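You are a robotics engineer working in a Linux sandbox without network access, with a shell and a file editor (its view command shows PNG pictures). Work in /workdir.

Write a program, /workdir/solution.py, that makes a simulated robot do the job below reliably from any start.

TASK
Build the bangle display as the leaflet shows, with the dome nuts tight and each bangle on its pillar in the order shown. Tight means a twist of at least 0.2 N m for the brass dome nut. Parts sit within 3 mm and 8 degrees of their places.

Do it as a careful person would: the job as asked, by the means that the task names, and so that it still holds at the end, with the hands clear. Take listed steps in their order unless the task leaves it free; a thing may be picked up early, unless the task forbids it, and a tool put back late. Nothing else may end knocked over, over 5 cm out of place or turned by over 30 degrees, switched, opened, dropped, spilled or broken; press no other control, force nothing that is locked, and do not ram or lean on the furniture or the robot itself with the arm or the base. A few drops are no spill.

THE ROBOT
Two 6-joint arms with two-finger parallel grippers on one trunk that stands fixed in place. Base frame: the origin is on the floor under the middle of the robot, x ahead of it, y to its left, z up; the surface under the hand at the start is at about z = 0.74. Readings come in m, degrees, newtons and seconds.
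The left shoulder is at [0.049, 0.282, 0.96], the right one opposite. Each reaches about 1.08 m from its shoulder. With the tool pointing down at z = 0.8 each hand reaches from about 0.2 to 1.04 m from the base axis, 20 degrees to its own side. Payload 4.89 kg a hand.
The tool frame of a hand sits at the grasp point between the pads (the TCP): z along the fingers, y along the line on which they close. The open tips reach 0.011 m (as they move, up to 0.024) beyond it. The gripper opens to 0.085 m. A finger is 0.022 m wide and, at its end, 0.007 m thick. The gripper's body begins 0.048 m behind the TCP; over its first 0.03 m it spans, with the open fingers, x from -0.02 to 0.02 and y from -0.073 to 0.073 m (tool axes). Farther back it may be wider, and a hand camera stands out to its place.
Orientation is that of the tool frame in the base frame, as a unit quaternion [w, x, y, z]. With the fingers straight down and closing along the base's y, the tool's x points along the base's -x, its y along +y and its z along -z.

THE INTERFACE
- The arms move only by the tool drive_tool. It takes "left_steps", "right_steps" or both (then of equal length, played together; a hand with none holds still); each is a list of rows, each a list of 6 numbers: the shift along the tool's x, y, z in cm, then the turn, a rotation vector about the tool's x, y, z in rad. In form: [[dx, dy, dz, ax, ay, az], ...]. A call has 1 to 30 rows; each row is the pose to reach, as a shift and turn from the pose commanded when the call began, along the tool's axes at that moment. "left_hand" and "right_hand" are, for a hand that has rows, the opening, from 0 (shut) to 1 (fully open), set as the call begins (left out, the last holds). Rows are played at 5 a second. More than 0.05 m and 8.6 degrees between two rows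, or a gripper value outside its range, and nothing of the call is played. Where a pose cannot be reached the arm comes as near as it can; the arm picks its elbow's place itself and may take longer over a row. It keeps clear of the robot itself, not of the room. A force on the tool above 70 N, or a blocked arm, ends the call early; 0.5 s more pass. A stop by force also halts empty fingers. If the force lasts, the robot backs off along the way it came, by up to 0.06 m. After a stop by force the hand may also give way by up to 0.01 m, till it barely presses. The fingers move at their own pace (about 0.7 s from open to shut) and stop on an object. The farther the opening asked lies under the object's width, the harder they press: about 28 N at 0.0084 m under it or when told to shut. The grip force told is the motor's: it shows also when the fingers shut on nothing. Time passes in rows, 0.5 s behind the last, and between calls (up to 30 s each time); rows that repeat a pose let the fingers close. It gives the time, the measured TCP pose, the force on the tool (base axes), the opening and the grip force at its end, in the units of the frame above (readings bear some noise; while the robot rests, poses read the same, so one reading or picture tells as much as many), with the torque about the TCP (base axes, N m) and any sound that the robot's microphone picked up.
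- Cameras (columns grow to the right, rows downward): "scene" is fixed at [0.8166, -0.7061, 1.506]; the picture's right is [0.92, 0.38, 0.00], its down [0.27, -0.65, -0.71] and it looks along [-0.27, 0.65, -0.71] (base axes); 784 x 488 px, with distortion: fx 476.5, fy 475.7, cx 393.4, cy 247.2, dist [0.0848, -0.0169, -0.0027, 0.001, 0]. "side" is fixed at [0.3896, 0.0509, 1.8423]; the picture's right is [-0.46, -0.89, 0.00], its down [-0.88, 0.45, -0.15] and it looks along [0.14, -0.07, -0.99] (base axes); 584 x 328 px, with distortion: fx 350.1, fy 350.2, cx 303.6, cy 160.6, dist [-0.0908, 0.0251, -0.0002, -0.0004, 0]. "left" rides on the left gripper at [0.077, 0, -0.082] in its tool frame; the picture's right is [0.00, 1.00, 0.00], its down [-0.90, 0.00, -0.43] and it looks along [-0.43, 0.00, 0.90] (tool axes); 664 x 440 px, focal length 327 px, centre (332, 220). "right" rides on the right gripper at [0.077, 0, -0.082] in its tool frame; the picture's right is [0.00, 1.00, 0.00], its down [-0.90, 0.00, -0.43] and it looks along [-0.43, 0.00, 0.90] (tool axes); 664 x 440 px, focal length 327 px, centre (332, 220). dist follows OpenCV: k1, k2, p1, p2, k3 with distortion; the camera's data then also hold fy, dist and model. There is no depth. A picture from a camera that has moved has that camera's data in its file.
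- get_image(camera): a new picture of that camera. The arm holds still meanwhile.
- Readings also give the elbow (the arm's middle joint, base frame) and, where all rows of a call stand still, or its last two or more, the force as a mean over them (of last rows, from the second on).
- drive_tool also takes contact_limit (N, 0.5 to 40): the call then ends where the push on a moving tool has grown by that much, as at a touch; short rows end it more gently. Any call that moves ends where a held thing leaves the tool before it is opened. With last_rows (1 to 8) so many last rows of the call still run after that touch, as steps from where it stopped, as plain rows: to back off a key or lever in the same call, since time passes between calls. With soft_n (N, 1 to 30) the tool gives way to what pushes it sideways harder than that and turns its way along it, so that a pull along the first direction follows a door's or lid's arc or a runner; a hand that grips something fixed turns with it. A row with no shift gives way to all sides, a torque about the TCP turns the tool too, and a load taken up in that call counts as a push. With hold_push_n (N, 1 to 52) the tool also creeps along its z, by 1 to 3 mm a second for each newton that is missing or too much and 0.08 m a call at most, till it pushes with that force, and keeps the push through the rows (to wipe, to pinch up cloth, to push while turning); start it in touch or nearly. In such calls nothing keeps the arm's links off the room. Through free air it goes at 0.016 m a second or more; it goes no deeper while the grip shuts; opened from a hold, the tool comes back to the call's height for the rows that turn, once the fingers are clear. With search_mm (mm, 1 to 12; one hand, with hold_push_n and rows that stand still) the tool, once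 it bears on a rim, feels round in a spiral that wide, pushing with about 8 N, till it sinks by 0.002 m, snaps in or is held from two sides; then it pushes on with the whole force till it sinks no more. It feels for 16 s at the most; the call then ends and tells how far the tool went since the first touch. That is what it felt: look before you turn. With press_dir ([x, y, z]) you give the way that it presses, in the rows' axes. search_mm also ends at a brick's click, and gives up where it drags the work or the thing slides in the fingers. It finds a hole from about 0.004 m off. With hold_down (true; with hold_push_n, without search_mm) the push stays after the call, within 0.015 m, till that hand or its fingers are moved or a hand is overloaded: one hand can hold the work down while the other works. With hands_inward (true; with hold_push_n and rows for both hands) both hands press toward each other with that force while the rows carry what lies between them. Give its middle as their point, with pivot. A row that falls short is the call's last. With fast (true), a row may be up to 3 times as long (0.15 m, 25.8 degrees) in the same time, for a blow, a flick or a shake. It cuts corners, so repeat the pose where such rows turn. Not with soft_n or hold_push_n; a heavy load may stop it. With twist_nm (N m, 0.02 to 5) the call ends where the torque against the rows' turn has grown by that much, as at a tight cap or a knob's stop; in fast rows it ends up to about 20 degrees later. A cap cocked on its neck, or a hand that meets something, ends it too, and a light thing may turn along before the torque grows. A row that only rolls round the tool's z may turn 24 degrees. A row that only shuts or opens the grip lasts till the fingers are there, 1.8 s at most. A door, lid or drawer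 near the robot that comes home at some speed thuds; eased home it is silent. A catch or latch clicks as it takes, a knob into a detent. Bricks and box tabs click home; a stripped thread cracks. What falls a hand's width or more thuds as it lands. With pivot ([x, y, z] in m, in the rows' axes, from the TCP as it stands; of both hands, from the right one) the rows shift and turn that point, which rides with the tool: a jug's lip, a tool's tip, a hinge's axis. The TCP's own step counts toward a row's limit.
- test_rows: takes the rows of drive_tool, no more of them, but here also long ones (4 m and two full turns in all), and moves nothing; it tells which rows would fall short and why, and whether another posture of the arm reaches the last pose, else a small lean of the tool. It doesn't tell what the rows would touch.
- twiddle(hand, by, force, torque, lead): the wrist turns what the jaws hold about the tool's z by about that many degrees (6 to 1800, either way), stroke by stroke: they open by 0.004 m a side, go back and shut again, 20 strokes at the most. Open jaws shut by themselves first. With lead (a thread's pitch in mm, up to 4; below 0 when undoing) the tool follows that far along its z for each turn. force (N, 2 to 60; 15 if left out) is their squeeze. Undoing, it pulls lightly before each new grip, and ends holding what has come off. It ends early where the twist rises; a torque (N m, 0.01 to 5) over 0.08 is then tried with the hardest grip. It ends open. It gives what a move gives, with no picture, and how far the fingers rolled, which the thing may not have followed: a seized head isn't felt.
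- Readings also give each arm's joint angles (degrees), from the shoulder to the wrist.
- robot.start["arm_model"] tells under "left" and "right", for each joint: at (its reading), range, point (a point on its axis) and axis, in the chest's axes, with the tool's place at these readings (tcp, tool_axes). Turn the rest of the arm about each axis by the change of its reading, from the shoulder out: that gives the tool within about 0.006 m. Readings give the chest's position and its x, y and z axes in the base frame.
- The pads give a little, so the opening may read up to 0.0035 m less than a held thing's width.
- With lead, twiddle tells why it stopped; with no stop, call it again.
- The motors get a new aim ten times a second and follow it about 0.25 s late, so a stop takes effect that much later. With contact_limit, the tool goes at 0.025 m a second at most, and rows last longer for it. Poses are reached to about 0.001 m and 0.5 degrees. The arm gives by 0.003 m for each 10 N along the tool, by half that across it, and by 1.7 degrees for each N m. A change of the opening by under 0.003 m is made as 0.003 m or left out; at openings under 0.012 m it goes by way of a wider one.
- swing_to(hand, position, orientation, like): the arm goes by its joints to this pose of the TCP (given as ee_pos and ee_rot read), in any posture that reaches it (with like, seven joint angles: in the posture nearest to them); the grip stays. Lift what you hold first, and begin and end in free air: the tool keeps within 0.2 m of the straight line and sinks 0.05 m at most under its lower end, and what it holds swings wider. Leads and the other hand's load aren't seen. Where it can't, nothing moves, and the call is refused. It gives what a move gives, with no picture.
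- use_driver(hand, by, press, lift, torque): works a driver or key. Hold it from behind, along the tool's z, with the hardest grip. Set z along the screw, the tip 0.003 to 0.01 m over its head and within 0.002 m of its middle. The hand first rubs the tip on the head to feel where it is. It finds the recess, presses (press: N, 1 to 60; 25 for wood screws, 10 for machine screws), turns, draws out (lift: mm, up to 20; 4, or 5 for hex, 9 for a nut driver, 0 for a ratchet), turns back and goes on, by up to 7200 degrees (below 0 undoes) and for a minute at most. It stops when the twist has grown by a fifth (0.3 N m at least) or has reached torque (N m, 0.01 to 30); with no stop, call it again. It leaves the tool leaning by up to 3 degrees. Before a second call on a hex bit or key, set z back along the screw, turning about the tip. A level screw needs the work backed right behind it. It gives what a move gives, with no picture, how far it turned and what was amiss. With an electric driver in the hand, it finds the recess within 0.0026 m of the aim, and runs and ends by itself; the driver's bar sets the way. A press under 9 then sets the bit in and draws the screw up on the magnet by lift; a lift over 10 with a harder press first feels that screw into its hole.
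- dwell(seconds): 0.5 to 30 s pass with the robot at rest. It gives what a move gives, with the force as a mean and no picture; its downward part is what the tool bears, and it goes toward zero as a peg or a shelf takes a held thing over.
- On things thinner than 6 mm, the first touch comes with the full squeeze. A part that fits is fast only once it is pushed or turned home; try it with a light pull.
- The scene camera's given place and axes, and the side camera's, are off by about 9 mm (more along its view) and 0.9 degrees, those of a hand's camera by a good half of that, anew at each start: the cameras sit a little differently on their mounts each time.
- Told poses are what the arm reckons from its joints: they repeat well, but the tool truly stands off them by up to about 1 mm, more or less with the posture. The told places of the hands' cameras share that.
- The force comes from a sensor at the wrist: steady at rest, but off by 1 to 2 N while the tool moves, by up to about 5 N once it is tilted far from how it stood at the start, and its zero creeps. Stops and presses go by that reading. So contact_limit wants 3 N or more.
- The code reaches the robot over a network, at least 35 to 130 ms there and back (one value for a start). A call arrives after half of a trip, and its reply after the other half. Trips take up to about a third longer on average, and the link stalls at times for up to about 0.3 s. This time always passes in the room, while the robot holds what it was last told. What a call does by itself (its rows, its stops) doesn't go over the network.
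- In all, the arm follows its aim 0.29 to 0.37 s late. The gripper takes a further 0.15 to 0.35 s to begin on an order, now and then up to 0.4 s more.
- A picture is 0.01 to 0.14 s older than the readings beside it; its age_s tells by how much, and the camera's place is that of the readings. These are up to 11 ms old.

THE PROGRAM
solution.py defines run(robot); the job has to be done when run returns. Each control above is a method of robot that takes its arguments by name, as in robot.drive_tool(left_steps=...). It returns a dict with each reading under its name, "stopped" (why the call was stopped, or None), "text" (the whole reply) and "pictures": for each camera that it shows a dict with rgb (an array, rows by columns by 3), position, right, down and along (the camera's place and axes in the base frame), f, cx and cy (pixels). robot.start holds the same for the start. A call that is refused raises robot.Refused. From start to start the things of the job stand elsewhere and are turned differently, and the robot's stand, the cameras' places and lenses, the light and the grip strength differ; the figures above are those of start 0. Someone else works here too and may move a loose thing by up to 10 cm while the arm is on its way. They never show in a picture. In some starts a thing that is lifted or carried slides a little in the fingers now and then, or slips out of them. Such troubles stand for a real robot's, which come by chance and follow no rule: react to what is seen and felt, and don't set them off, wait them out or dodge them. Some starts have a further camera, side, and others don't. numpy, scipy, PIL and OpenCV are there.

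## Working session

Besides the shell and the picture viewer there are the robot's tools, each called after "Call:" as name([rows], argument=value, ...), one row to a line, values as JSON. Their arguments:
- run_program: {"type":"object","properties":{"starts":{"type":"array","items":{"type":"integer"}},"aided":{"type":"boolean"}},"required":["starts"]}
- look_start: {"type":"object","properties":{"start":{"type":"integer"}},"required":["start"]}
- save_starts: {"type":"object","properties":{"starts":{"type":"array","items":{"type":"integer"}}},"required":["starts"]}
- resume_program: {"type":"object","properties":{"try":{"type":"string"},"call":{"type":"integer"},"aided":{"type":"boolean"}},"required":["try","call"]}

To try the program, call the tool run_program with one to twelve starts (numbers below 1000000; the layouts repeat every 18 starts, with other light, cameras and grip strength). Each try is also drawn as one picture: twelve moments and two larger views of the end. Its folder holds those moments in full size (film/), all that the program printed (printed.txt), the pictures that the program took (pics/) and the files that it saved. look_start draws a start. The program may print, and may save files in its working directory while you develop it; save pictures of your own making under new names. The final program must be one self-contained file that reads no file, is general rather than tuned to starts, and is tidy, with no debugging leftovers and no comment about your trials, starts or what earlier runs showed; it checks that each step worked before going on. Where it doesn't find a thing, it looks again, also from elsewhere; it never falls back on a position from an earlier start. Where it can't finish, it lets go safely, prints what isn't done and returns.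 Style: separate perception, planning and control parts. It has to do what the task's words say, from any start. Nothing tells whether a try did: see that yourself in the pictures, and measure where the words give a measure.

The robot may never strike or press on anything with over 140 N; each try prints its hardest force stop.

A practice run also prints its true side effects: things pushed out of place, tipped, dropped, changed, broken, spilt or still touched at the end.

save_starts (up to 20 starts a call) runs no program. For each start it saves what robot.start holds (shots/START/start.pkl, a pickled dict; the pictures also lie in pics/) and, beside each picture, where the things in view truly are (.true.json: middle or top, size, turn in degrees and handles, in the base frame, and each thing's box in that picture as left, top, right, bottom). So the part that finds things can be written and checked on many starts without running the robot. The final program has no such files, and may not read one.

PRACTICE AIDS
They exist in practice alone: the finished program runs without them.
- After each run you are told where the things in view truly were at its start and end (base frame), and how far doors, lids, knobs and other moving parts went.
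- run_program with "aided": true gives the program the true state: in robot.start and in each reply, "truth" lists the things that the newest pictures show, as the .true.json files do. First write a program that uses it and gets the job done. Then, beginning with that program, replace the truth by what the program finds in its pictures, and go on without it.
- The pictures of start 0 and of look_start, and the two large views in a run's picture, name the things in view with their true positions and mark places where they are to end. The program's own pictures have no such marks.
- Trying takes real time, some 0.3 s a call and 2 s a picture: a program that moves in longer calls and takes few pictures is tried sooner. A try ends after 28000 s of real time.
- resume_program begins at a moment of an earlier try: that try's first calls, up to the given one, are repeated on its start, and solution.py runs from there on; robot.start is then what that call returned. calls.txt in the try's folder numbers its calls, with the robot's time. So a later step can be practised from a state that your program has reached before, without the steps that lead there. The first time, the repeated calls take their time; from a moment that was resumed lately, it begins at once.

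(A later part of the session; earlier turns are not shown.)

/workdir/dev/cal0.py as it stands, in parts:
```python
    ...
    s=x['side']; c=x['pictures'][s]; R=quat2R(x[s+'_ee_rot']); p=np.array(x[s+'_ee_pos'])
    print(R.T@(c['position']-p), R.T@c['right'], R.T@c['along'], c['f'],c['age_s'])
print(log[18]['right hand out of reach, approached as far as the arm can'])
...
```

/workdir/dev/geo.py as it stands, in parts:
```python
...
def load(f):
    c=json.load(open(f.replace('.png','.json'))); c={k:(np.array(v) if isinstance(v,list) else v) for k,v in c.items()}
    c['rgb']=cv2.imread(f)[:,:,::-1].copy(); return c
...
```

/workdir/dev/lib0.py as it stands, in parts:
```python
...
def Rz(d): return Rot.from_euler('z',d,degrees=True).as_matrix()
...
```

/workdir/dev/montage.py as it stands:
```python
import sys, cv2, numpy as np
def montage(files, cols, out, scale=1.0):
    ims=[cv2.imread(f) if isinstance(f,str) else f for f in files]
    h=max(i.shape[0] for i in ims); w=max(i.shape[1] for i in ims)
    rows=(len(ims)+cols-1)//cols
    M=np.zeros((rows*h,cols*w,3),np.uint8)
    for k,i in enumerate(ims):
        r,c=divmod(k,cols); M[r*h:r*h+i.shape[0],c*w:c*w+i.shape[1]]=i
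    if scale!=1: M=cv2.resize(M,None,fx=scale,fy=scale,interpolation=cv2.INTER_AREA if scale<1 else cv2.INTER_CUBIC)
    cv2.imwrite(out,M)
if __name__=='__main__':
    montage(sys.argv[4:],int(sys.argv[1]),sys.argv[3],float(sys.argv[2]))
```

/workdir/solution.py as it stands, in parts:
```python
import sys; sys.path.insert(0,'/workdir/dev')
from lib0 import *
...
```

```bash
cd /workdir; cat > dev/f0.py <<'E'
import pickle,sys,cv2,numpy as np
sys.path.insert(0,'dev')
from lib0 import *
from montage import montage
log=pickle.load(open('runs/005_start0/log.pkl','rb'))
c=log[13]['pictures']['left']
a=np.radians(25.5)
Rc=np.array([[0,1,0],[-np.cos(a),0,-np.sin(a)],[-np.sin(a),0,np.cos(a)]]).T
def pj(P):
    q=(np.array(P)-[0.077,0,-0.082])@Rc; return np.array([332+326.6*q[0]/q[2],220+326.6*q[1]/q[2]])
S=6
im=cv2.resize(cv2.convertScaleAbs(c['rgb'][:,:,::-1],alpha=1.5),None,fx=S,fy=S,interpolation=cv2.INTER_CUBIC)
for sg in (1,-1):
    w=0.0426*sg; t=0.007*sg
    for A,B in (((.011,w,.011),(.011,w+t,.011)),((.011,w,.011),(-.011,w,.011)),((-.011,w,.011),(-.011,w,-.0265)),((.011,w,.011),(.011,w,-.0265)),((.011,w+t,.011),(.011,w+t,-.0265))):
        cv2.line(im,tuple((pj(A)*S).astype(int)),tuple((pj(B)*S).astype(int)),(0,0,255),1)
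montage([im[260*S:420*S,110*S:250*S],im[260*S:420*S,414*S:554*S]],2,'v/a.png')
ims=[]
for s in range(18):
    st=pickle.load(open(f'shots/{s}/start.pkl','rb'))
    print(s,[(k,st['pictures'][k]['f'],st['pictures'][k]['rgb'].shape[:2],st['pictures'][k]['cx']) for k in('left','right')], st['left_opening'])
    ims.append(st['pictures']['right' if s%2 else 'left']['rgb'][:,:,::-1])
montage(ims,4,'v/b.png',0.7)
E
python3 dev/f0.py
```

```text
0 [('left', 326.6, (440, 664), 332.0), ('right', 326.6, (440, 664), 332.0)] 0.0852
1 [('left', 326.6, (440, 664), 332.0), ('right', 326.6, (440, 664), 332.0)] 0.0853
2 [('left', 326.6, (440, 664), 332.0), ('right', 326.6, (440, 664), 332.0)] 0.0853
3 [('left', 326.6, (440, 664), 332.0), ('right', 326.6, (440, 664), 332.0)] 0.0851
4 [('left', 326.6, (440, 664), 332.0), ('right', 326.6, (440, 664), 332.0)] 0.0852
5 [('left', 326.6, (440, 664), 332.0), ('right', 326.6, (440, 664), 332.0)] 0.0852
6 [('left', 326.6, (440, 664), 332.0), ('right', 326.6, (440, 664), 332.0)] 0.0852
7 [('left', 326.6, (440, 664), 332.0), ('right', 326.6, (440, 664), 332.0)] 0.0852
8 [('left', 326.6, (440, 664), 332.0), ('right', 326.6, (440, 664), 332.0)] 0.0852
9 [('left', 326.6, (440, 664), 332.0), ('right', 326.6, (440, 664), 332.0)] 0.0852
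10 [('left', 326.6, (440, 664), 332.0), ('right', 326.6, (440, 664), 332.0)] 0.0851
11 [('left', 326.6, (440, 664), 332.0), ('right', 326.6, (440, 664), 332.0)] 0.0852
12 [('left', 326.6, (440, 664), 332.0), ('right', 326.6, (440, 664), 332.0)] 0.0851
13 [('left', 326.6, (440, 664), 332.0), ('right', 326.6, (440, 664), 332.0)] 0.0852
14 [('left', 326.6, (440, 664), 332.0), ('right', 326.6, (440, 664), 332.0)] 0.0852
15 [('left', 326.6, (440, 664), 332.0), ('right', 326.6, (440, 664), 332.0)] 0.0852
16 [('left', 326.6, (440, 664), 332.0), ('right', 326.6, (440, 664), 332.0)] 0.0853
17 [('left', 326.6, (440, 664), 332.0), ('right', 326.6, (440, 664), 332.0)] 0.0851
```

View /workdir/v/a.png

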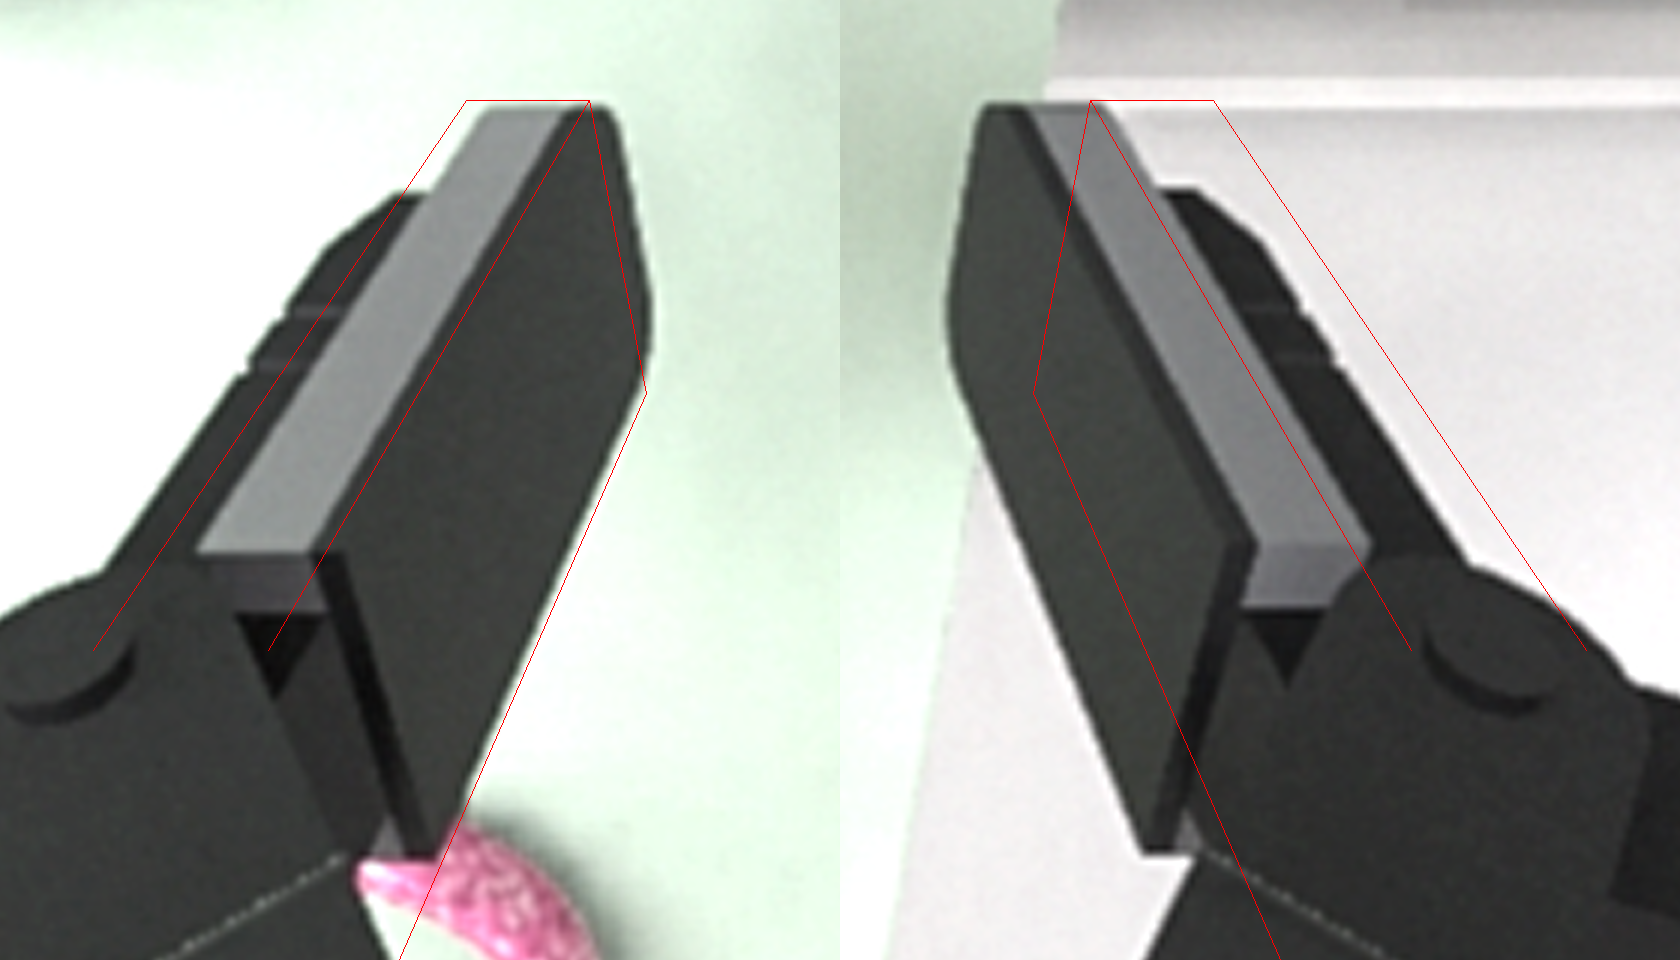

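View /workdir/v/b.png

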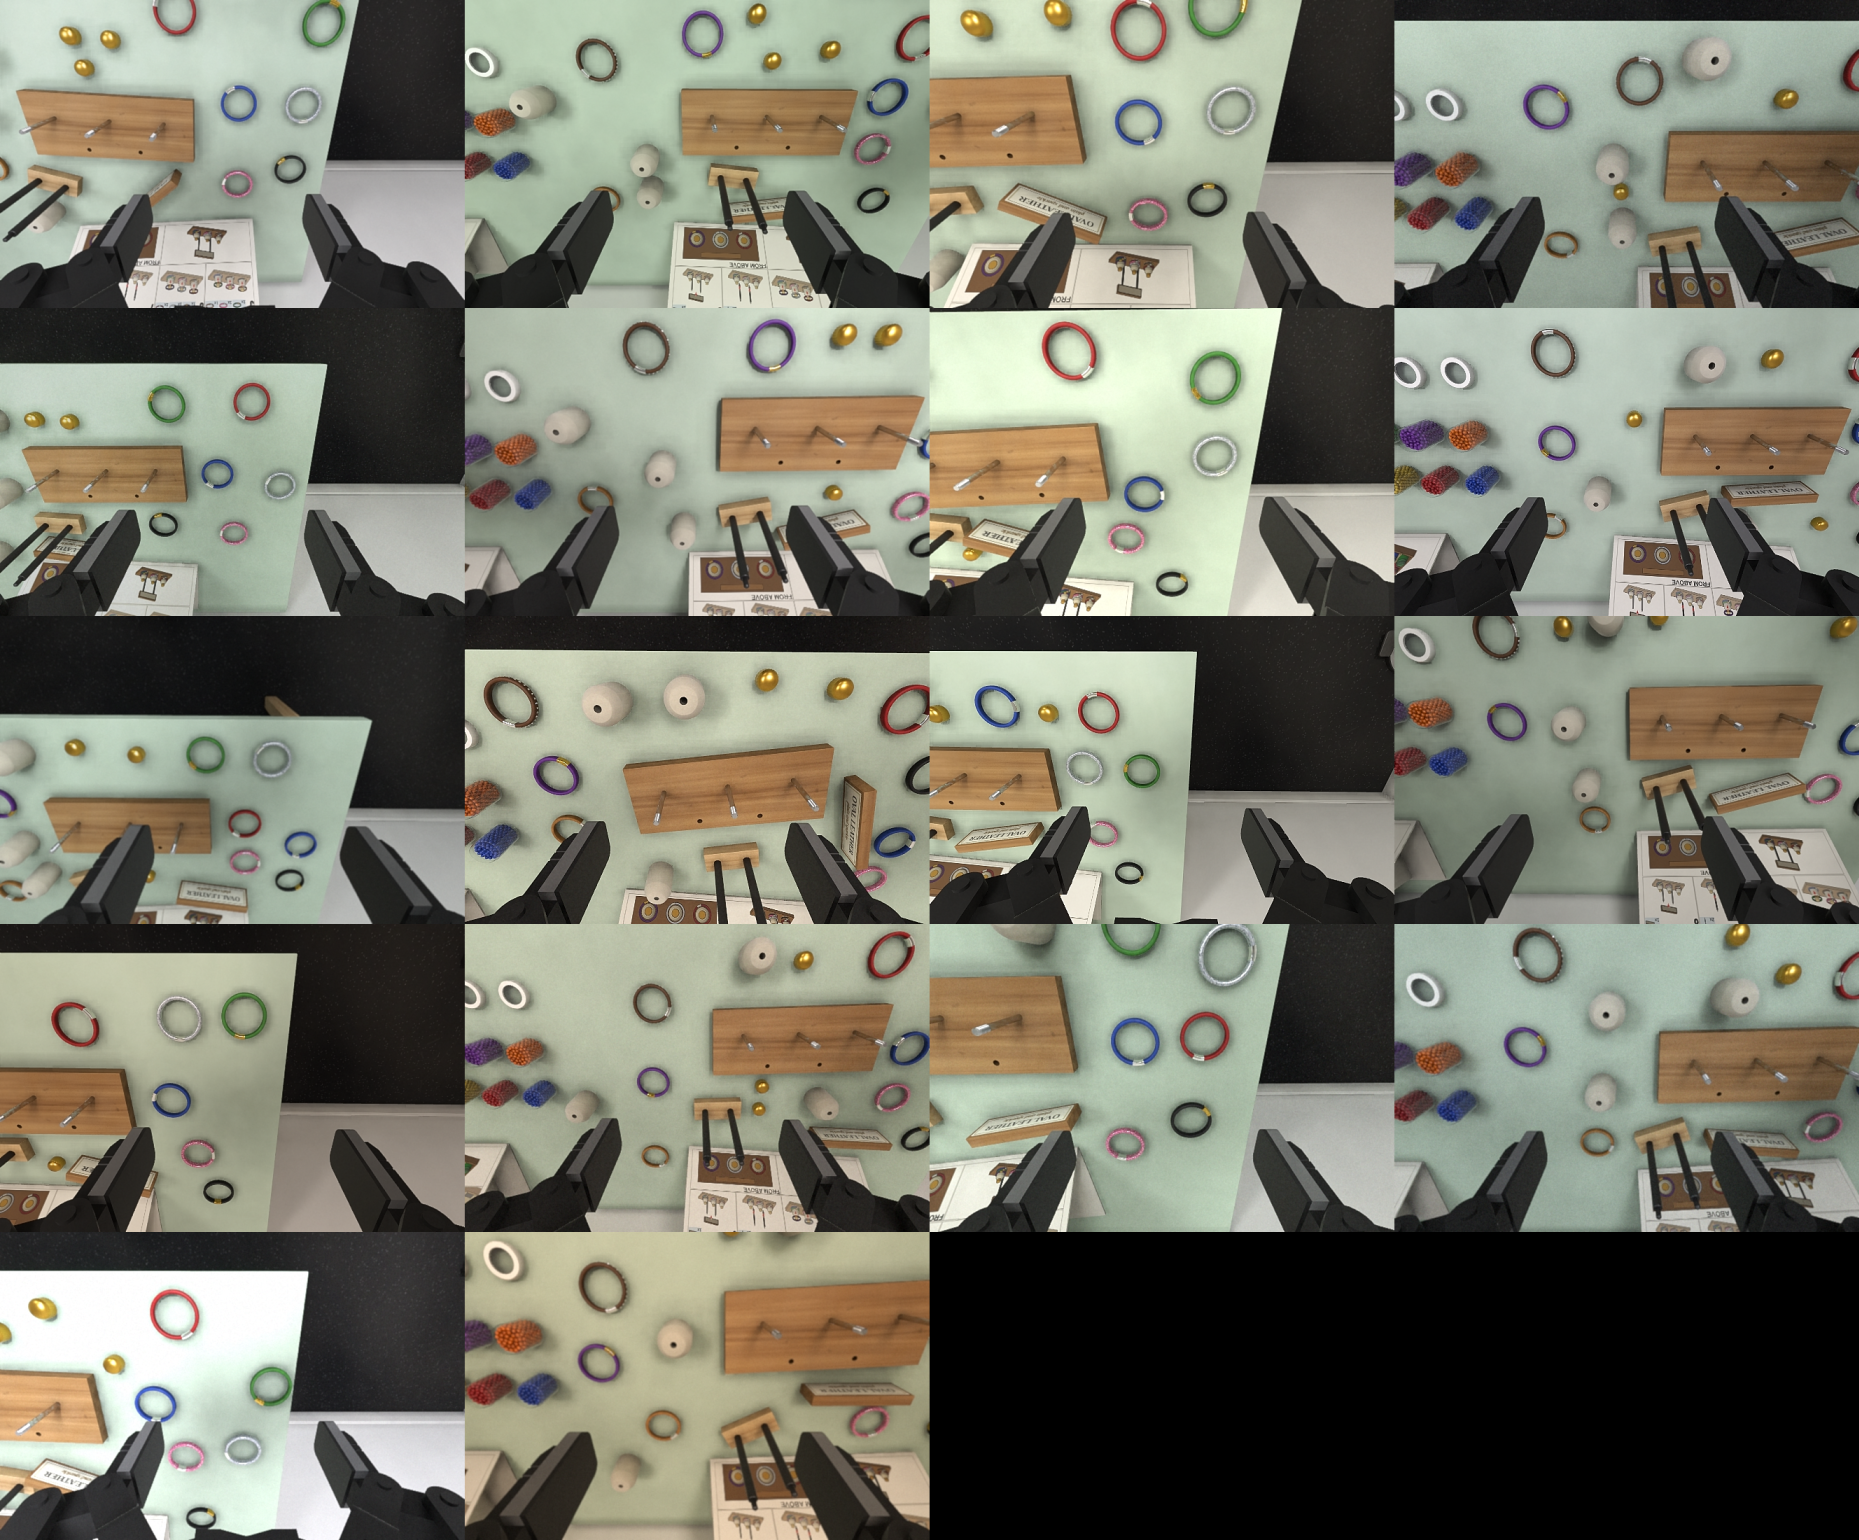

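```bash
cd /workdir; cat > dev/edge0.py <<'E'
import pickle,sys,cv2,numpy as np
sys.path.insert(0,'/workdir/dev')
from lib0 import *
from scipy.optimize import least_squares
np.set_printoptions(precision=3,suppress=True,linewidth=150)
a=np.radians(25.5)
RC=np.array([[0,1,0],[-np.cos(a),0,-np.sin(a)],[-np.sin(a),0,np.cos(a)]]).T
PC=np.array([0.077,0,-0.082])
class V:
    def __init__(s,c):
        s.c=c; s.rgb=c['rgb']; s.img=cv2.GaussianBlur(c['rgb'].astype(np.float32),(0,0),0.7)
        Rw=Rot.from_matrix(np.stack([c['right'],c['down'],c['along']],1)).as_matrix()
        s.Rt=Rw@RC.T; s.pt=c['position']-s.Rt@PC; s.f=c['f']; s.set(np.zeros(6))
    def set(s,x):
        s.Rm=RC@Rot.from_rotvec(x[3:6]).as_matrix(); s.pm=PC+RC@x[:3]
        s.R=s.Rt@s.Rm; s.p=s.pt+s.Rt@s.pm; s.f=s.c['f']*(1+(x[6] if len(x)>6 else 0))
    def pj(s,P):
        q=(P-s.p)@s.R; return np.array([331.5,219.5])+s.f*q[...,:2]/q[...,2:]
    def pjt(s,P):
        q=(P-s.pm)@s.Rm; return np.array([331.5,219.5])+s.f*q[...,:2]/q[...,2:]
    def ray(s,u,v): 
        d=s.R@np.array([(u-331.5)/s.f,(v-219.5)/s.f,1]); return d/np.linalg.norm(d)
    def onz(s,u,v,z):
        d=s.ray(u,v); return s.p+d*(z-s.p[2])/d[2]
def tri(obs):
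    A=np.zeros((3,3)); b=np.zeros(3)
    for c,u,v in obs:
        d=c.ray(u,v); M=np.eye(3)-np.outer(d,d); A+=M; b+=M@c.p
    return np.linalg.solve(A,b)
def edges(v,uv,n,reach):
    t=np.arange(-reach-1,reach+1.01,0.5); S=(uv[:,None]+n[:,None]*t[None,:,None]).astype(np.float32)
    p=cv2.remap(v.img,S[...,0],S[...,1],cv2.INTER_CUBIC)
    g=np.linalg.norm(p[:,2:]-p[:,:-2],axis=2); tt=t[1:-1]
    k=np.argmax((g*np.exp(-0.5*(tt/reach)**2))[:,1:-1],1)+1; i=np.arange(len(k))
    a,b,c=g[i,k-1],g[i,k],g[i,k+1]; ok=(b>=a)&(b>=c)&(b>6)
    off=tt[k]+0.25*(a-c)/np.minimum(a-2*b+c,-1e-6)
    return uv+n*off[:,None],ok
FM=np.zeros((440,664),np.uint8)
cv2.fillPoly(FM,[np.array([[180,268],[228,268],[228,350],[190,440],[0,440],[0,365],[100,365]]),np.array([[484,268],[422,268],[422,350],[450,440],[664,440],[664,365],[564,365]])],1); FM[430:]=1; FM[:4]=1; FM[:,:4]=1; FM[:,-4:]=1
def free(uv):
    u=np.clip(np.round(uv[:,0]).astype(int),0,663); w=np.clip(np.round(uv[:,1]).astype(int),0,439); return FM[w,u]==0
def outline(v,P,gap=4):
    uv=v.pj(P); h=cv2.convexHull(uv.astype(np.float32),returnPoints=False)[:,0]; j=np.roll(h,-1)
    L=np.linalg.norm(uv[j]-uv[h],axis=1); c=np.r_[0,np.cumsum(L)]; s=np.arange(gap/2,c[-1],gap); k=np.searchsorted(c,s)-1; w=(s-c[k])/L[k]
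    d=(uv[j]-uv[h])[k]/L[k,None]; n=np.c_[d[:,1],-d[:,0]]
    return h[k],j[k],w[:,None],n
def box(l,w,z0,z1): return np.array([[a*l/2,b*w/2,z] for a in(-1,1) for b in(-1,1) for z in(z0,z1)])
def place(P,x,y,yaw,z=0): return P@Rz(yaw).T+[x,y,z]
def show(v,pts,S=2):
    im=cv2.resize(v.rgb[:,:,::-1],None,fx=S,fy=S,interpolation=cv2.INTER_CUBIC)
    for p in pts: cv2.circle(im,(int((p[0]+.5)*S),int((p[1]+.5)*S)),1,(0,0,255),-1)
    return im
E
cat > dev/cal1.py <<'E'
from edge0 import *
log=pickle.load(open('runs/005_start0/log.pkl','rb'))
out={}
for side,idx in (('left',range(12)),('right',range(14,24))):
  views=[V(log[i]['pictures'][side]) for i in idx]
  for freef in (1,0):
    x=np.r_[np.zeros(7),0.62,0.019,-93,0.31,0.125,0.74,0.76]
    cloud=lambda x: place(box(x[10],x[11],x[12],x[13]),*x[7:10])
    for reach in (14,8,4,2,2):
        obs=[]
        for v in views:
            v.set(x[:7]); P=cloud(x)
            if ((P-v.p)@v.R[:,2]).min()<0.05: continue
            i,j,w,n=outline(v,P); uv=v.pj(P[i]*(1-w)+P[j]*w); ok=free(uv)
            e,o=edges(v,uv,n,reach); ok&=o; obs.append((v,i[ok],j[ok],w[ok],n[ok],e[ok]))
        def res(x):
            P=cloud(x); r=[]
            for v,i,j,w,n,e in obs:
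                v.set(x[:7]); r.append(((v.pj(P[i]*(1-w)+P[j]*w)-e)*n).sum(1))
            return np.r_[np.concatenate(r),x[6]*(10 if freef else 1e5)]
        r=least_squares(res,x,loss='cauchy',f_scale=reach/5,x_scale=np.r_[[1e-3]*9,.1,[1e-3]*4]); x=r.x
    print(side,x[:3]*1000,np.degrees(x[3:6]),x[6],x[7:9]*1000,x[9],x[10:]*1000,np.median(abs(r.fun)))
  out[side]=x[:6]
  for v,i,j,w,n,e in obs:
      P=cloud(x); v.set(x[:7]); rr=((v.pj(P[i]*(1-w)+P[j]*w)-e)*n).sum(1)
      g=least_squares(lambda d:rr+n@d[:2]+d[2],np.zeros(3),loss='cauchy',f_scale=.3); print('  ',len(rr),np.median(abs(rr)).round(2),g.x,np.median(abs(g.fun)).round(2))
pickle.dump(out,open('dev/cal_s0.pkl','wb'))
E
python3 dev/cal1.py
```

```text
left [  2.519  -0.642 -11.434] [-0.437  0.214  0.387] -0.0017645278684307471 [620.562  19.153] -93.77112397820413 [309.978 124.971 744.243 763.938] 0.11292435870342676
left [  2.556  -0.593 -11.712] [-0.431  0.209  0.35 ] -2.47957140595524e-08 [620.572  19.145] -93.73609751073711 [309.724 124.845 744.193 763.956] 0.11376636215004063
   180 0.09 [-0.104 -0.076 -0.001] 0.09
   167 0.31 [-0.278  0.213  0.043] 0.12
   176 0.16 [ 0.171 -0.176 -0.05 ] 0.11
   138 0.13 [ 0.184 -0.086 -0.105] 0.11
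   172 0.11 [0.114 0.203 0.028] 0.08
   168 0.08 [ 0.005 -0.019  0.006] 0.08
   164 0.11 [ 0.143 -0.039 -0.015] 0.09
   187 0.09 [-0.001 -0.162 -0.023] 0.07
   131 0.14 [-0.167 -0.053 -0.115] 0.13
   179 0.09 [-0.071  0.081  0.045] 0.07
   221 0.11 [ 0.004 -0.037  0.042] 0.1
   111 0.11 [-0.399 -0.224 -0.247] 0.11
right [-4.538  0.178 49.77 ] [ 1.324  1.385 -1.061] -0.11528994800071217 [618.434  19.847] -92.62670967765906 [292.376 114.365 728.584 760.752] 0.31211630243497557
right [ 1.829 -2.513 -2.028] [ 0.292  0.15  -0.17 ] 6.959891855036988e-10 [618.592  19.056] -93.5491486636756 [307.096 123.675 727.046 761.426] 0.1981742614559099
   122 0.42 [0.11  0.197 0.36 ] 0.11
   147 0.29 [-0.889  0.188 -0.516] 0.16
   181 0.15 [ 0.136 -0.289  0.145] 0.09
   154 0.29 [ 1.22   0.092 -0.86 ] 0.1
   169 0.17 [-0.957  0.466 -0.846] 0.09
   170 0.14 [-1.018  0.455 -0.86 ] 0.07
   109 0.24 [ 0.048 -0.183 -0.063] 0.1
   136 0.14 [ 0.059  0.484 -0.311] 0.18
   181 0.1 [ 0.318  0.521 -0.064] 0.08
   171 0.22 [-0.114  0.031 -0.071] 0.23
```

```bash
cd /workdir; sed -i 's/0.31,0.125,0.74,0.76\]/0.31,0.125,0.744,0.764]/; s/return np.r_\[np.concatenate(r),/return np.r_[np.concatenate(r),(x[10]-.31)*1e4,(x[11]-.125)*1e4,(x[13]-x[12]-.02)*1e4,/' dev/cal1.py; python3 dev/cal1.py; cat > dev/m1.py <<'E'
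from edge0 import *
from montage import montage
log=pickle.load(open('runs/005_start0/log.pkl','rb')); cal=pickle.load(open('dev/cal_s0.pkl','rb'))
vs=[V(x['pictures'][x['side']]) for x in log]
for v,x in zip(vs,log): v.set(cal[x['side']])
def rect(v,c,z,yaw,w,h,res):
    X,Y=np.meshgrid((np.arange(w)-w/2+.5)*res,(np.arange(h)-h/2+.5)*res)
    P=np.stack([X,-Y,0*X],-1)@Rz(yaw).T+[c[0],c[1],z]; uv=v.pj(P).astype(np.float32)
    return cv2.remap(v.rgb,uv[...,0],uv[...,1],cv2.INTER_CUBIC)[:,:,::-1].copy()
def side(v,c,w,h,res,z0=0.74):
    d=np.r_[c,0]-v.p; d[2]=0; d/=np.linalg.norm(d); r=np.array([d[1],-d[0],0])
    X,Y=np.meshgrid((np.arange(w)-w/2+.5)*res,(h-np.arange(h)-.5)*res)
    P=np.r_[c,z0]+X[...,None]*r+Y[...,None]*[0,0,1]; uv=v.pj(P).astype(np.float32)
    return cv2.remap(v.rgb,uv[...,0],uv[...,1],cv2.INTER_CUBIC)[:,:,::-1].copy()
if __name__=='__main__':
  ims=[]
  for z in (0.764,0.838):
    im=np.mean([rect(vs[i],(.62057,.01915),z,-93.74,1600,600,0.0002) for i in (0,1,2,3,4,5,6,7,8,10)],0).astype(np.uint8)
    for k in range(-15,16): cv2.line(im,(800+50*k,0),(800+50*k,600),(255,0,0) if k%5==0 else (200,160,160),1)
    for k in range(-6,7): cv2.line(im,(0,300+50*k),(1600,300+50*k),(255,0,0) if k%5==0 else (200,160,160),1)
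    ims.append(im)
  montage(ims,1,'v/a.png')
E
python3 dev/m1.py
```

```text
left [  2.519  -0.614 -11.383] [-0.431  0.214  0.409] -0.0020075386787790288 [620.566  19.158] -93.79200537288769 [310.004 124.989 744.236 763.935] 0.10972217265967436
left [  2.473  -0.626 -11.781] [-0.435  0.223  0.348] -5.094526075600581e-08 [620.571  19.148] -93.72981113099367 [309.82  124.898 744.217 763.934] 0.11536767396352614
   187 0.1 [-0.12  -0.084 -0.012] 0.09
   160 0.33 [-0.242  0.252  0.031] 0.12
   171 0.16 [ 0.167 -0.169 -0.065] 0.1
   136 0.14 [ 0.197 -0.099 -0.109] 0.1
   171 0.1 [0.09  0.168 0.017] 0.08
   168 0.08 [ 0.036 -0.015  0.   ] 0.08
   160 0.12 [ 0.151 -0.044 -0.011] 0.11
   188 0.09 [ 0.01  -0.163 -0.027] 0.08
   132 0.12 [-0.206 -0.014 -0.153] 0.12
   182 0.09 [-0.066  0.078  0.053] 0.07
   217 0.11 [-0.005 -0.04   0.047] 0.1
   103 0.1 [-0.397 -0.15  -0.187] 0.11
right [ 1.461 -2.727 -6.163] [ 0.248  0.191 -0.121] 0.004263705641894281 [618.692  19.098] -93.55149532271965 [309.991 124.996 741.965 761.213] 0.11948582548944908
right [ 1.488 -2.38  -4.798] [ 0.303  0.189 -0.128] 7.141735809209849e-09 [618.691  19.144] -93.54881410441207 [309.991 125.003 742.165 761.231] 0.11755095532417653
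   167 0.21 [-0.056  0.285  0.27 ] 0.09
   178 0.09 [-0.055  0.015  0.087] 0.09
   193 0.12 [ 0.103 -0.223  0.051] 0.09
   140 0.12 [-0.157  0.023  0.058] 0.1
   139 0.09 [-0.02   0.005  0.01 ] 0.09
   143 0.07 [-0.031  0.009  0.016] 0.07
   152 0.13 [-0.027 -0.027 -0.078] 0.1
   160 0.14 [-0.042  0.386 -0.179] 0.14
   196 0.1 [ 0.158  0.356 -0.135] 0.09
   206 0.13 [ 0.142 -0.168 -0.084] 0.15
```

View /workdir/v/a.png

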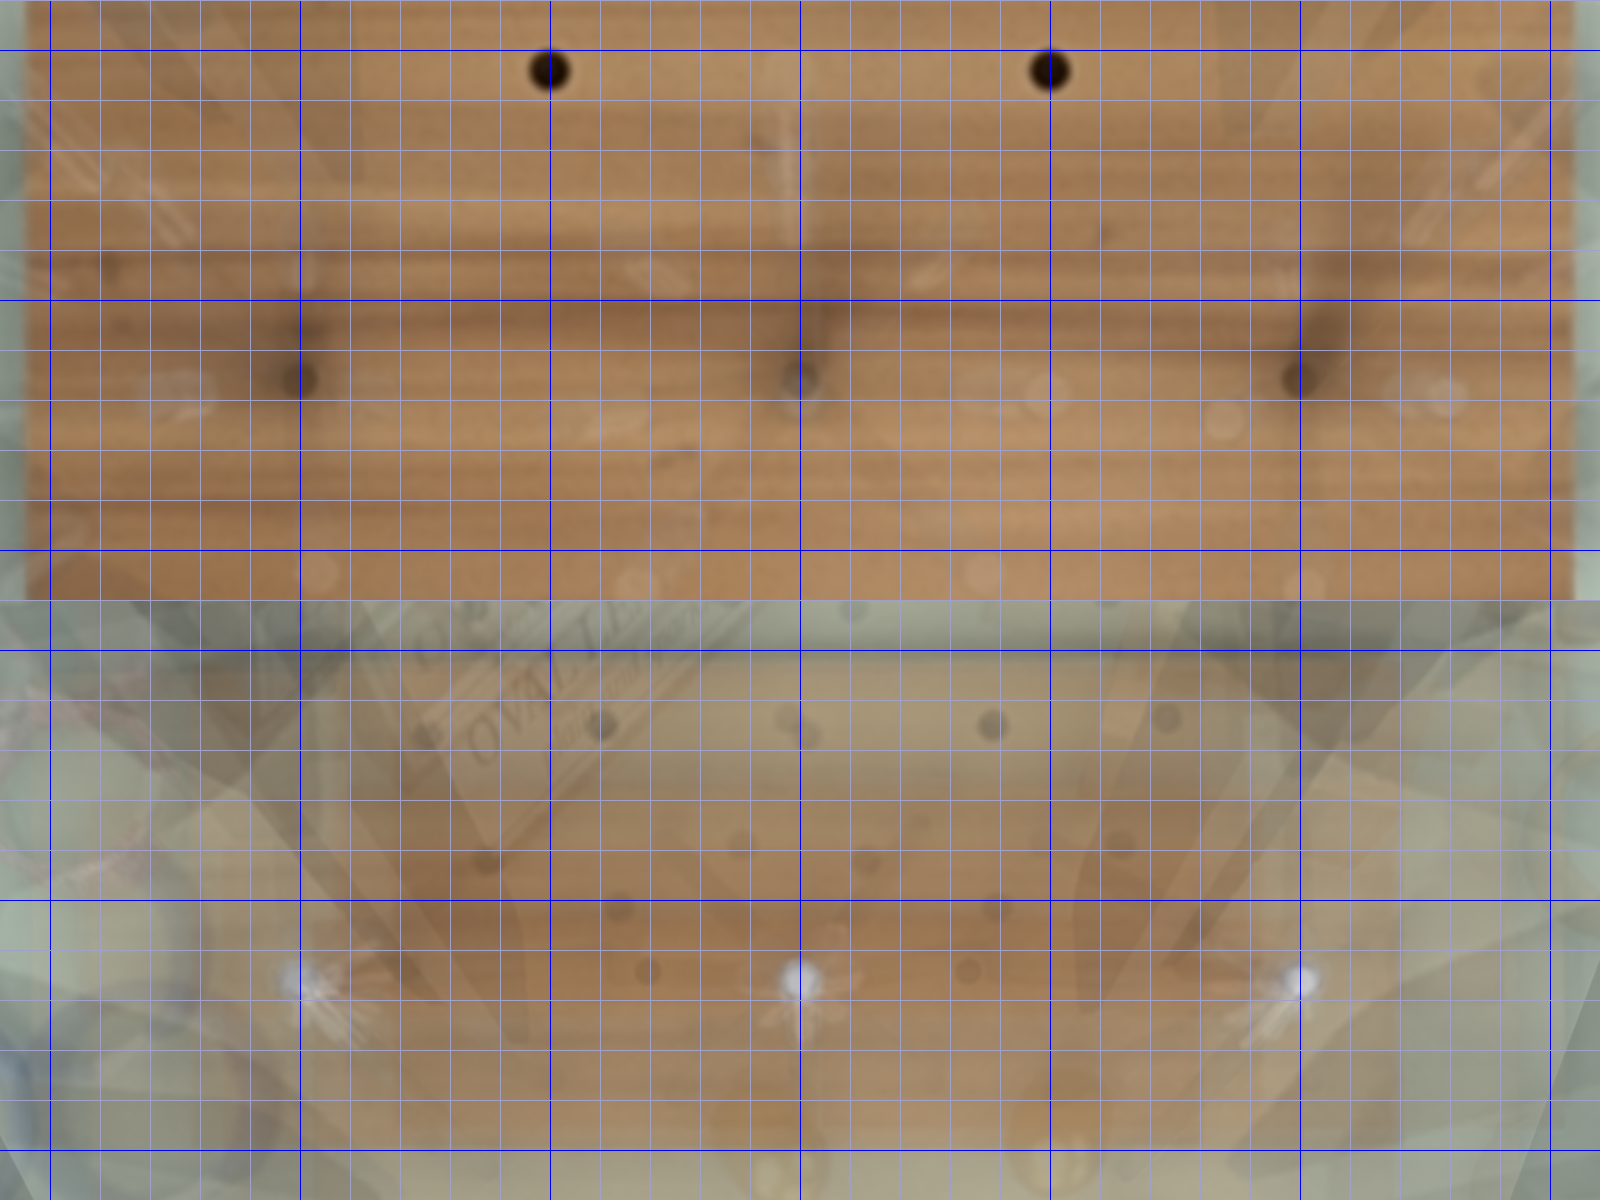

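```bash
cd /workdir; cat > dev/m2.py <<'E'
from m1 import *
def lathe(prof,n=48):
    a=np.arange(n)*2*np.pi/n
    return np.concatenate([np.c_[r*np.cos(a),r*np.sin(a),np.full(n,z)] for r,z in prof])
def fit(cloud,x,views,reaches=(5,3,2,2),gap=2,name=''):
    x=np.array(x,float); x0=x.copy()
    for reach in reaches:
        obs=[]
        for v in views:
            P=cloud(x)
            if ((P-v.p)@v.R[:,2]).min()<0.05: continue
            i,j,w,n=outline(v,P,gap); uv=v.pj(P[i]*(1-w)+P[j]*w); ok=free(uv)
            if ok.sum()<5: continue
            e,o=edges(v,uv,n,reach); ok&=o; obs.append((v,i[ok],j[ok],w[ok],n[ok],e[ok]))
        def res(x):
            P=cloud(x); return np.r_[np.concatenate([((v.pj(P[i]*(1-w)+P[j]*w)-e)*n).sum(1) for v,i,j,w,n,e in obs]),(x-x0)*0.05]
        r=least_squares(res,x,loss='cauchy',f_scale=reach/5); x=r.x
    print(name,x.round(2),np.median(abs(r.fun)).round(2),len(obs)); return x
if __name__=='__main__':
  L=vs[:14]
  for c in ((485,-192),(592,-232)):
    fit(lambda x:(lathe([(x[2],x[8]),(x[2],x[3]),(x[4],x[5]),(x[6],x[7])])+[x[0],x[1],740])/1000,[*c,25,40,21,52,13,62,0],L,name='pillar')
  for u,w in ((205,140),(364,152),(243,243)):
    c=vs[11].onz(u,w,0.755)*1000
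    def nut(x):
        t=np.radians([0,15,30,45,60,75,89])
        return (lathe([(x[2],x[5]),(x[2],x[3])]+[(x[2]*np.cos(a),x[3]+(x[4]-x[3])*np.sin(a)) for a in t[1:]])+[x[0],x[1],740])/1000
    fit(nut,[c[0],c[1],12,13,22,0],L,name='nut')
  t=np.radians(np.arange(-90,91,15))
  for c in ((576,261),(578,382),(426,157)):
    fit(lambda x:(lathe([(x[2]-3.5+3.5*np.cos(a),x[3]+x[4]*np.sin(a)) for a in t])+[x[0],x[1],740])/1000,[*c,34,5.5,5.5],L,name='ring')
  fit(lambda x:place(box(x[3],x[4],x[5],x[6]),x[0],x[1],x[2],740)/1000,[777,73,131,160,18,0,50],L,name='header')
  ims=[side(vs[2],(.752,-.109),300,950,0.0002),side(vs[4],(.752,-.109),300,950,0.0002),side(vs[4],(.735,-.16),300,950,0.0002),side(vs[8],(.752,-.109),300,950,0.0002),side(vs[3],(.485,-.192),300,950,0.0002)]
  for im in ims:
    for k in range(19): cv2.line(im,(0,950-50*k),(40,950-50*k),(255,0,0),1); cv2.putText(im,str(740+10*k),(42,950-50*k),0,.4,(255,0,0))
  montage(ims,5,'v/a.png')
E
python3 dev/m2.py
```

```text
pillar [ 484.05 -191.89   24.97   40.     17.99   53.82   38.07   39.37    2.61] 0.23 10
pillar [ 590.9  -231.65   23.88   40.     49.27   34.16   11.08   59.18    2.07] 0.25 10
nut [462.98 -17.44  13.58  15.27  22.23   2.14] 0.18 12
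nut [468.59  47.21  13.61  13.44  24.63   1.96] 0.17 12
nut [512.33  -8.62  13.39  15.85  21.9    1.8 ] 0.19 12
ring [577.24 261.23  34.2    6.98   5.24] 0.3 12
ring [579.5  382.46  34.49   6.32   3.71] 0.43 7
ring [427.58 158.04  33.96   7.3    6.63] 0.18 9
header [777.48  72.56 131.11 159.69  17.86   6.72  51.82] 0.18 11
```

View /workdir/v/a.png

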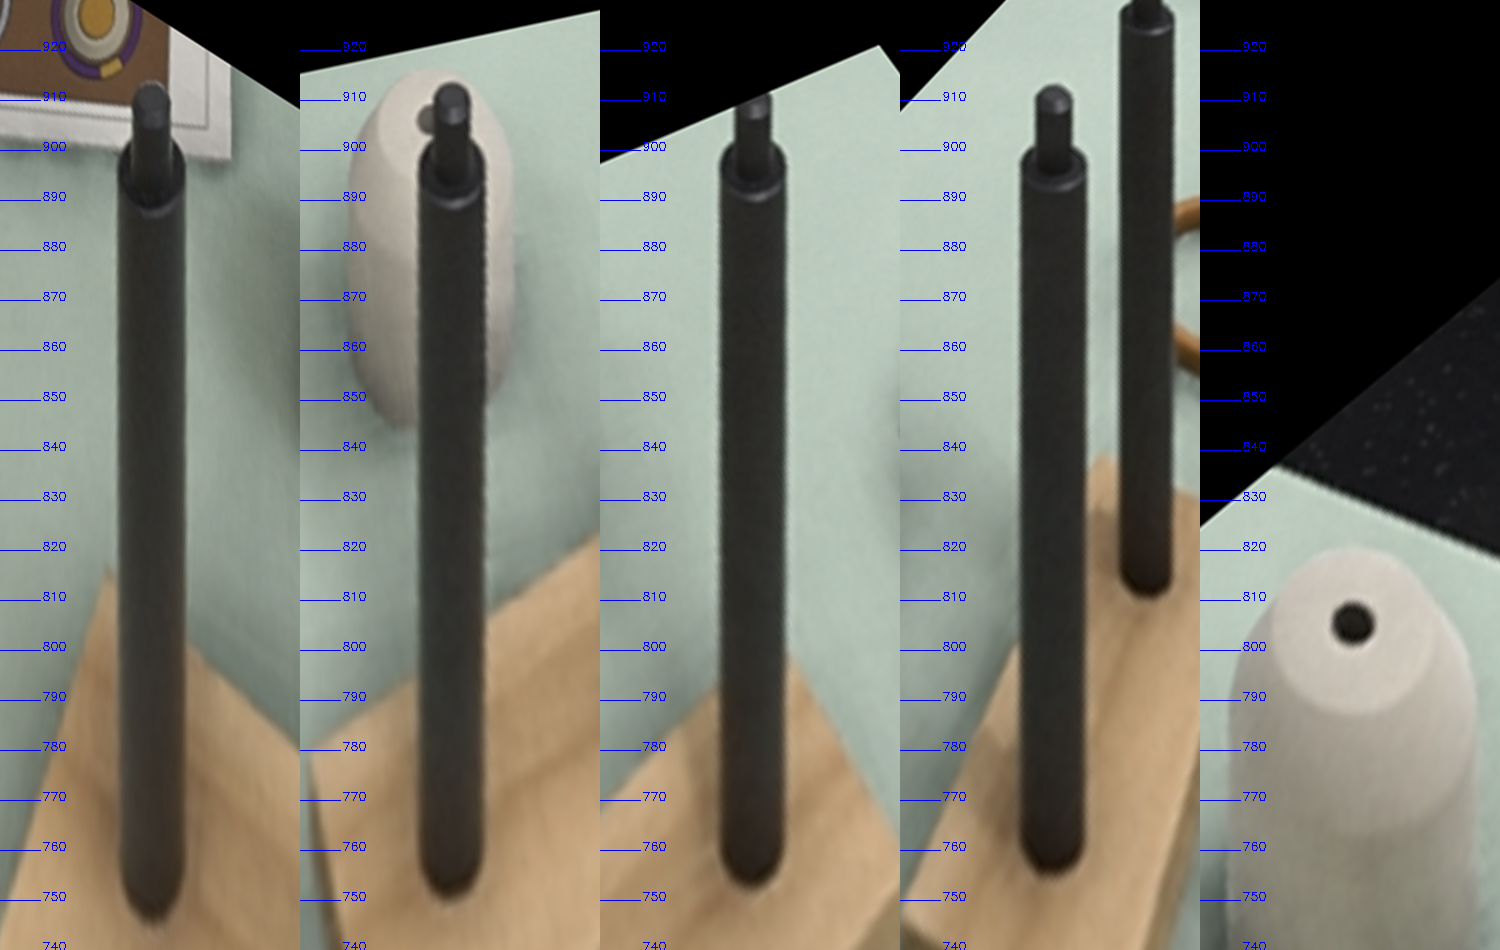

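```bash
cd /workdir; cat > dev/f1.py <<'E'
from m1 import *
S=6; out=[]
for v in (vs[13],vs[14]):
  im=cv2.resize(cv2.convertScaleAbs(v.rgb[:,:,::-1],alpha=1.5),None,fx=S,fy=S,interpolation=cv2.INTER_CUBIC)
  pj=lambda P:v.pjt(np.array(P))+.5
  for sg in (1,-1):
    w=0.0426*sg; t=0.0075*sg
    for A,B in (((.011,w,.011),(.011,w+t,.011)),((.011,w,.011),(-.011,w,.011)),((-.011,w,.011),(-.011,w,-.0265)),((.011,w,.011),(.011,w,-.0265)),((.011,w+t,.011),(.011,w+t,-.0265)),((.011,w,-.0265),(.011,w+t,-.0265))):
        cv2.line(im,tuple((pj(A)*S).astype(int)),tuple((pj(B)*S).astype(int)),(0,0,255),1)
  out+=[im[270*S:400*S,130*S:250*S],im[270*S:400*S,414*S:534*S]]
montage(out,2,'v/a.png')
E
python3 dev/f1.py
```

```text
(no output)
```

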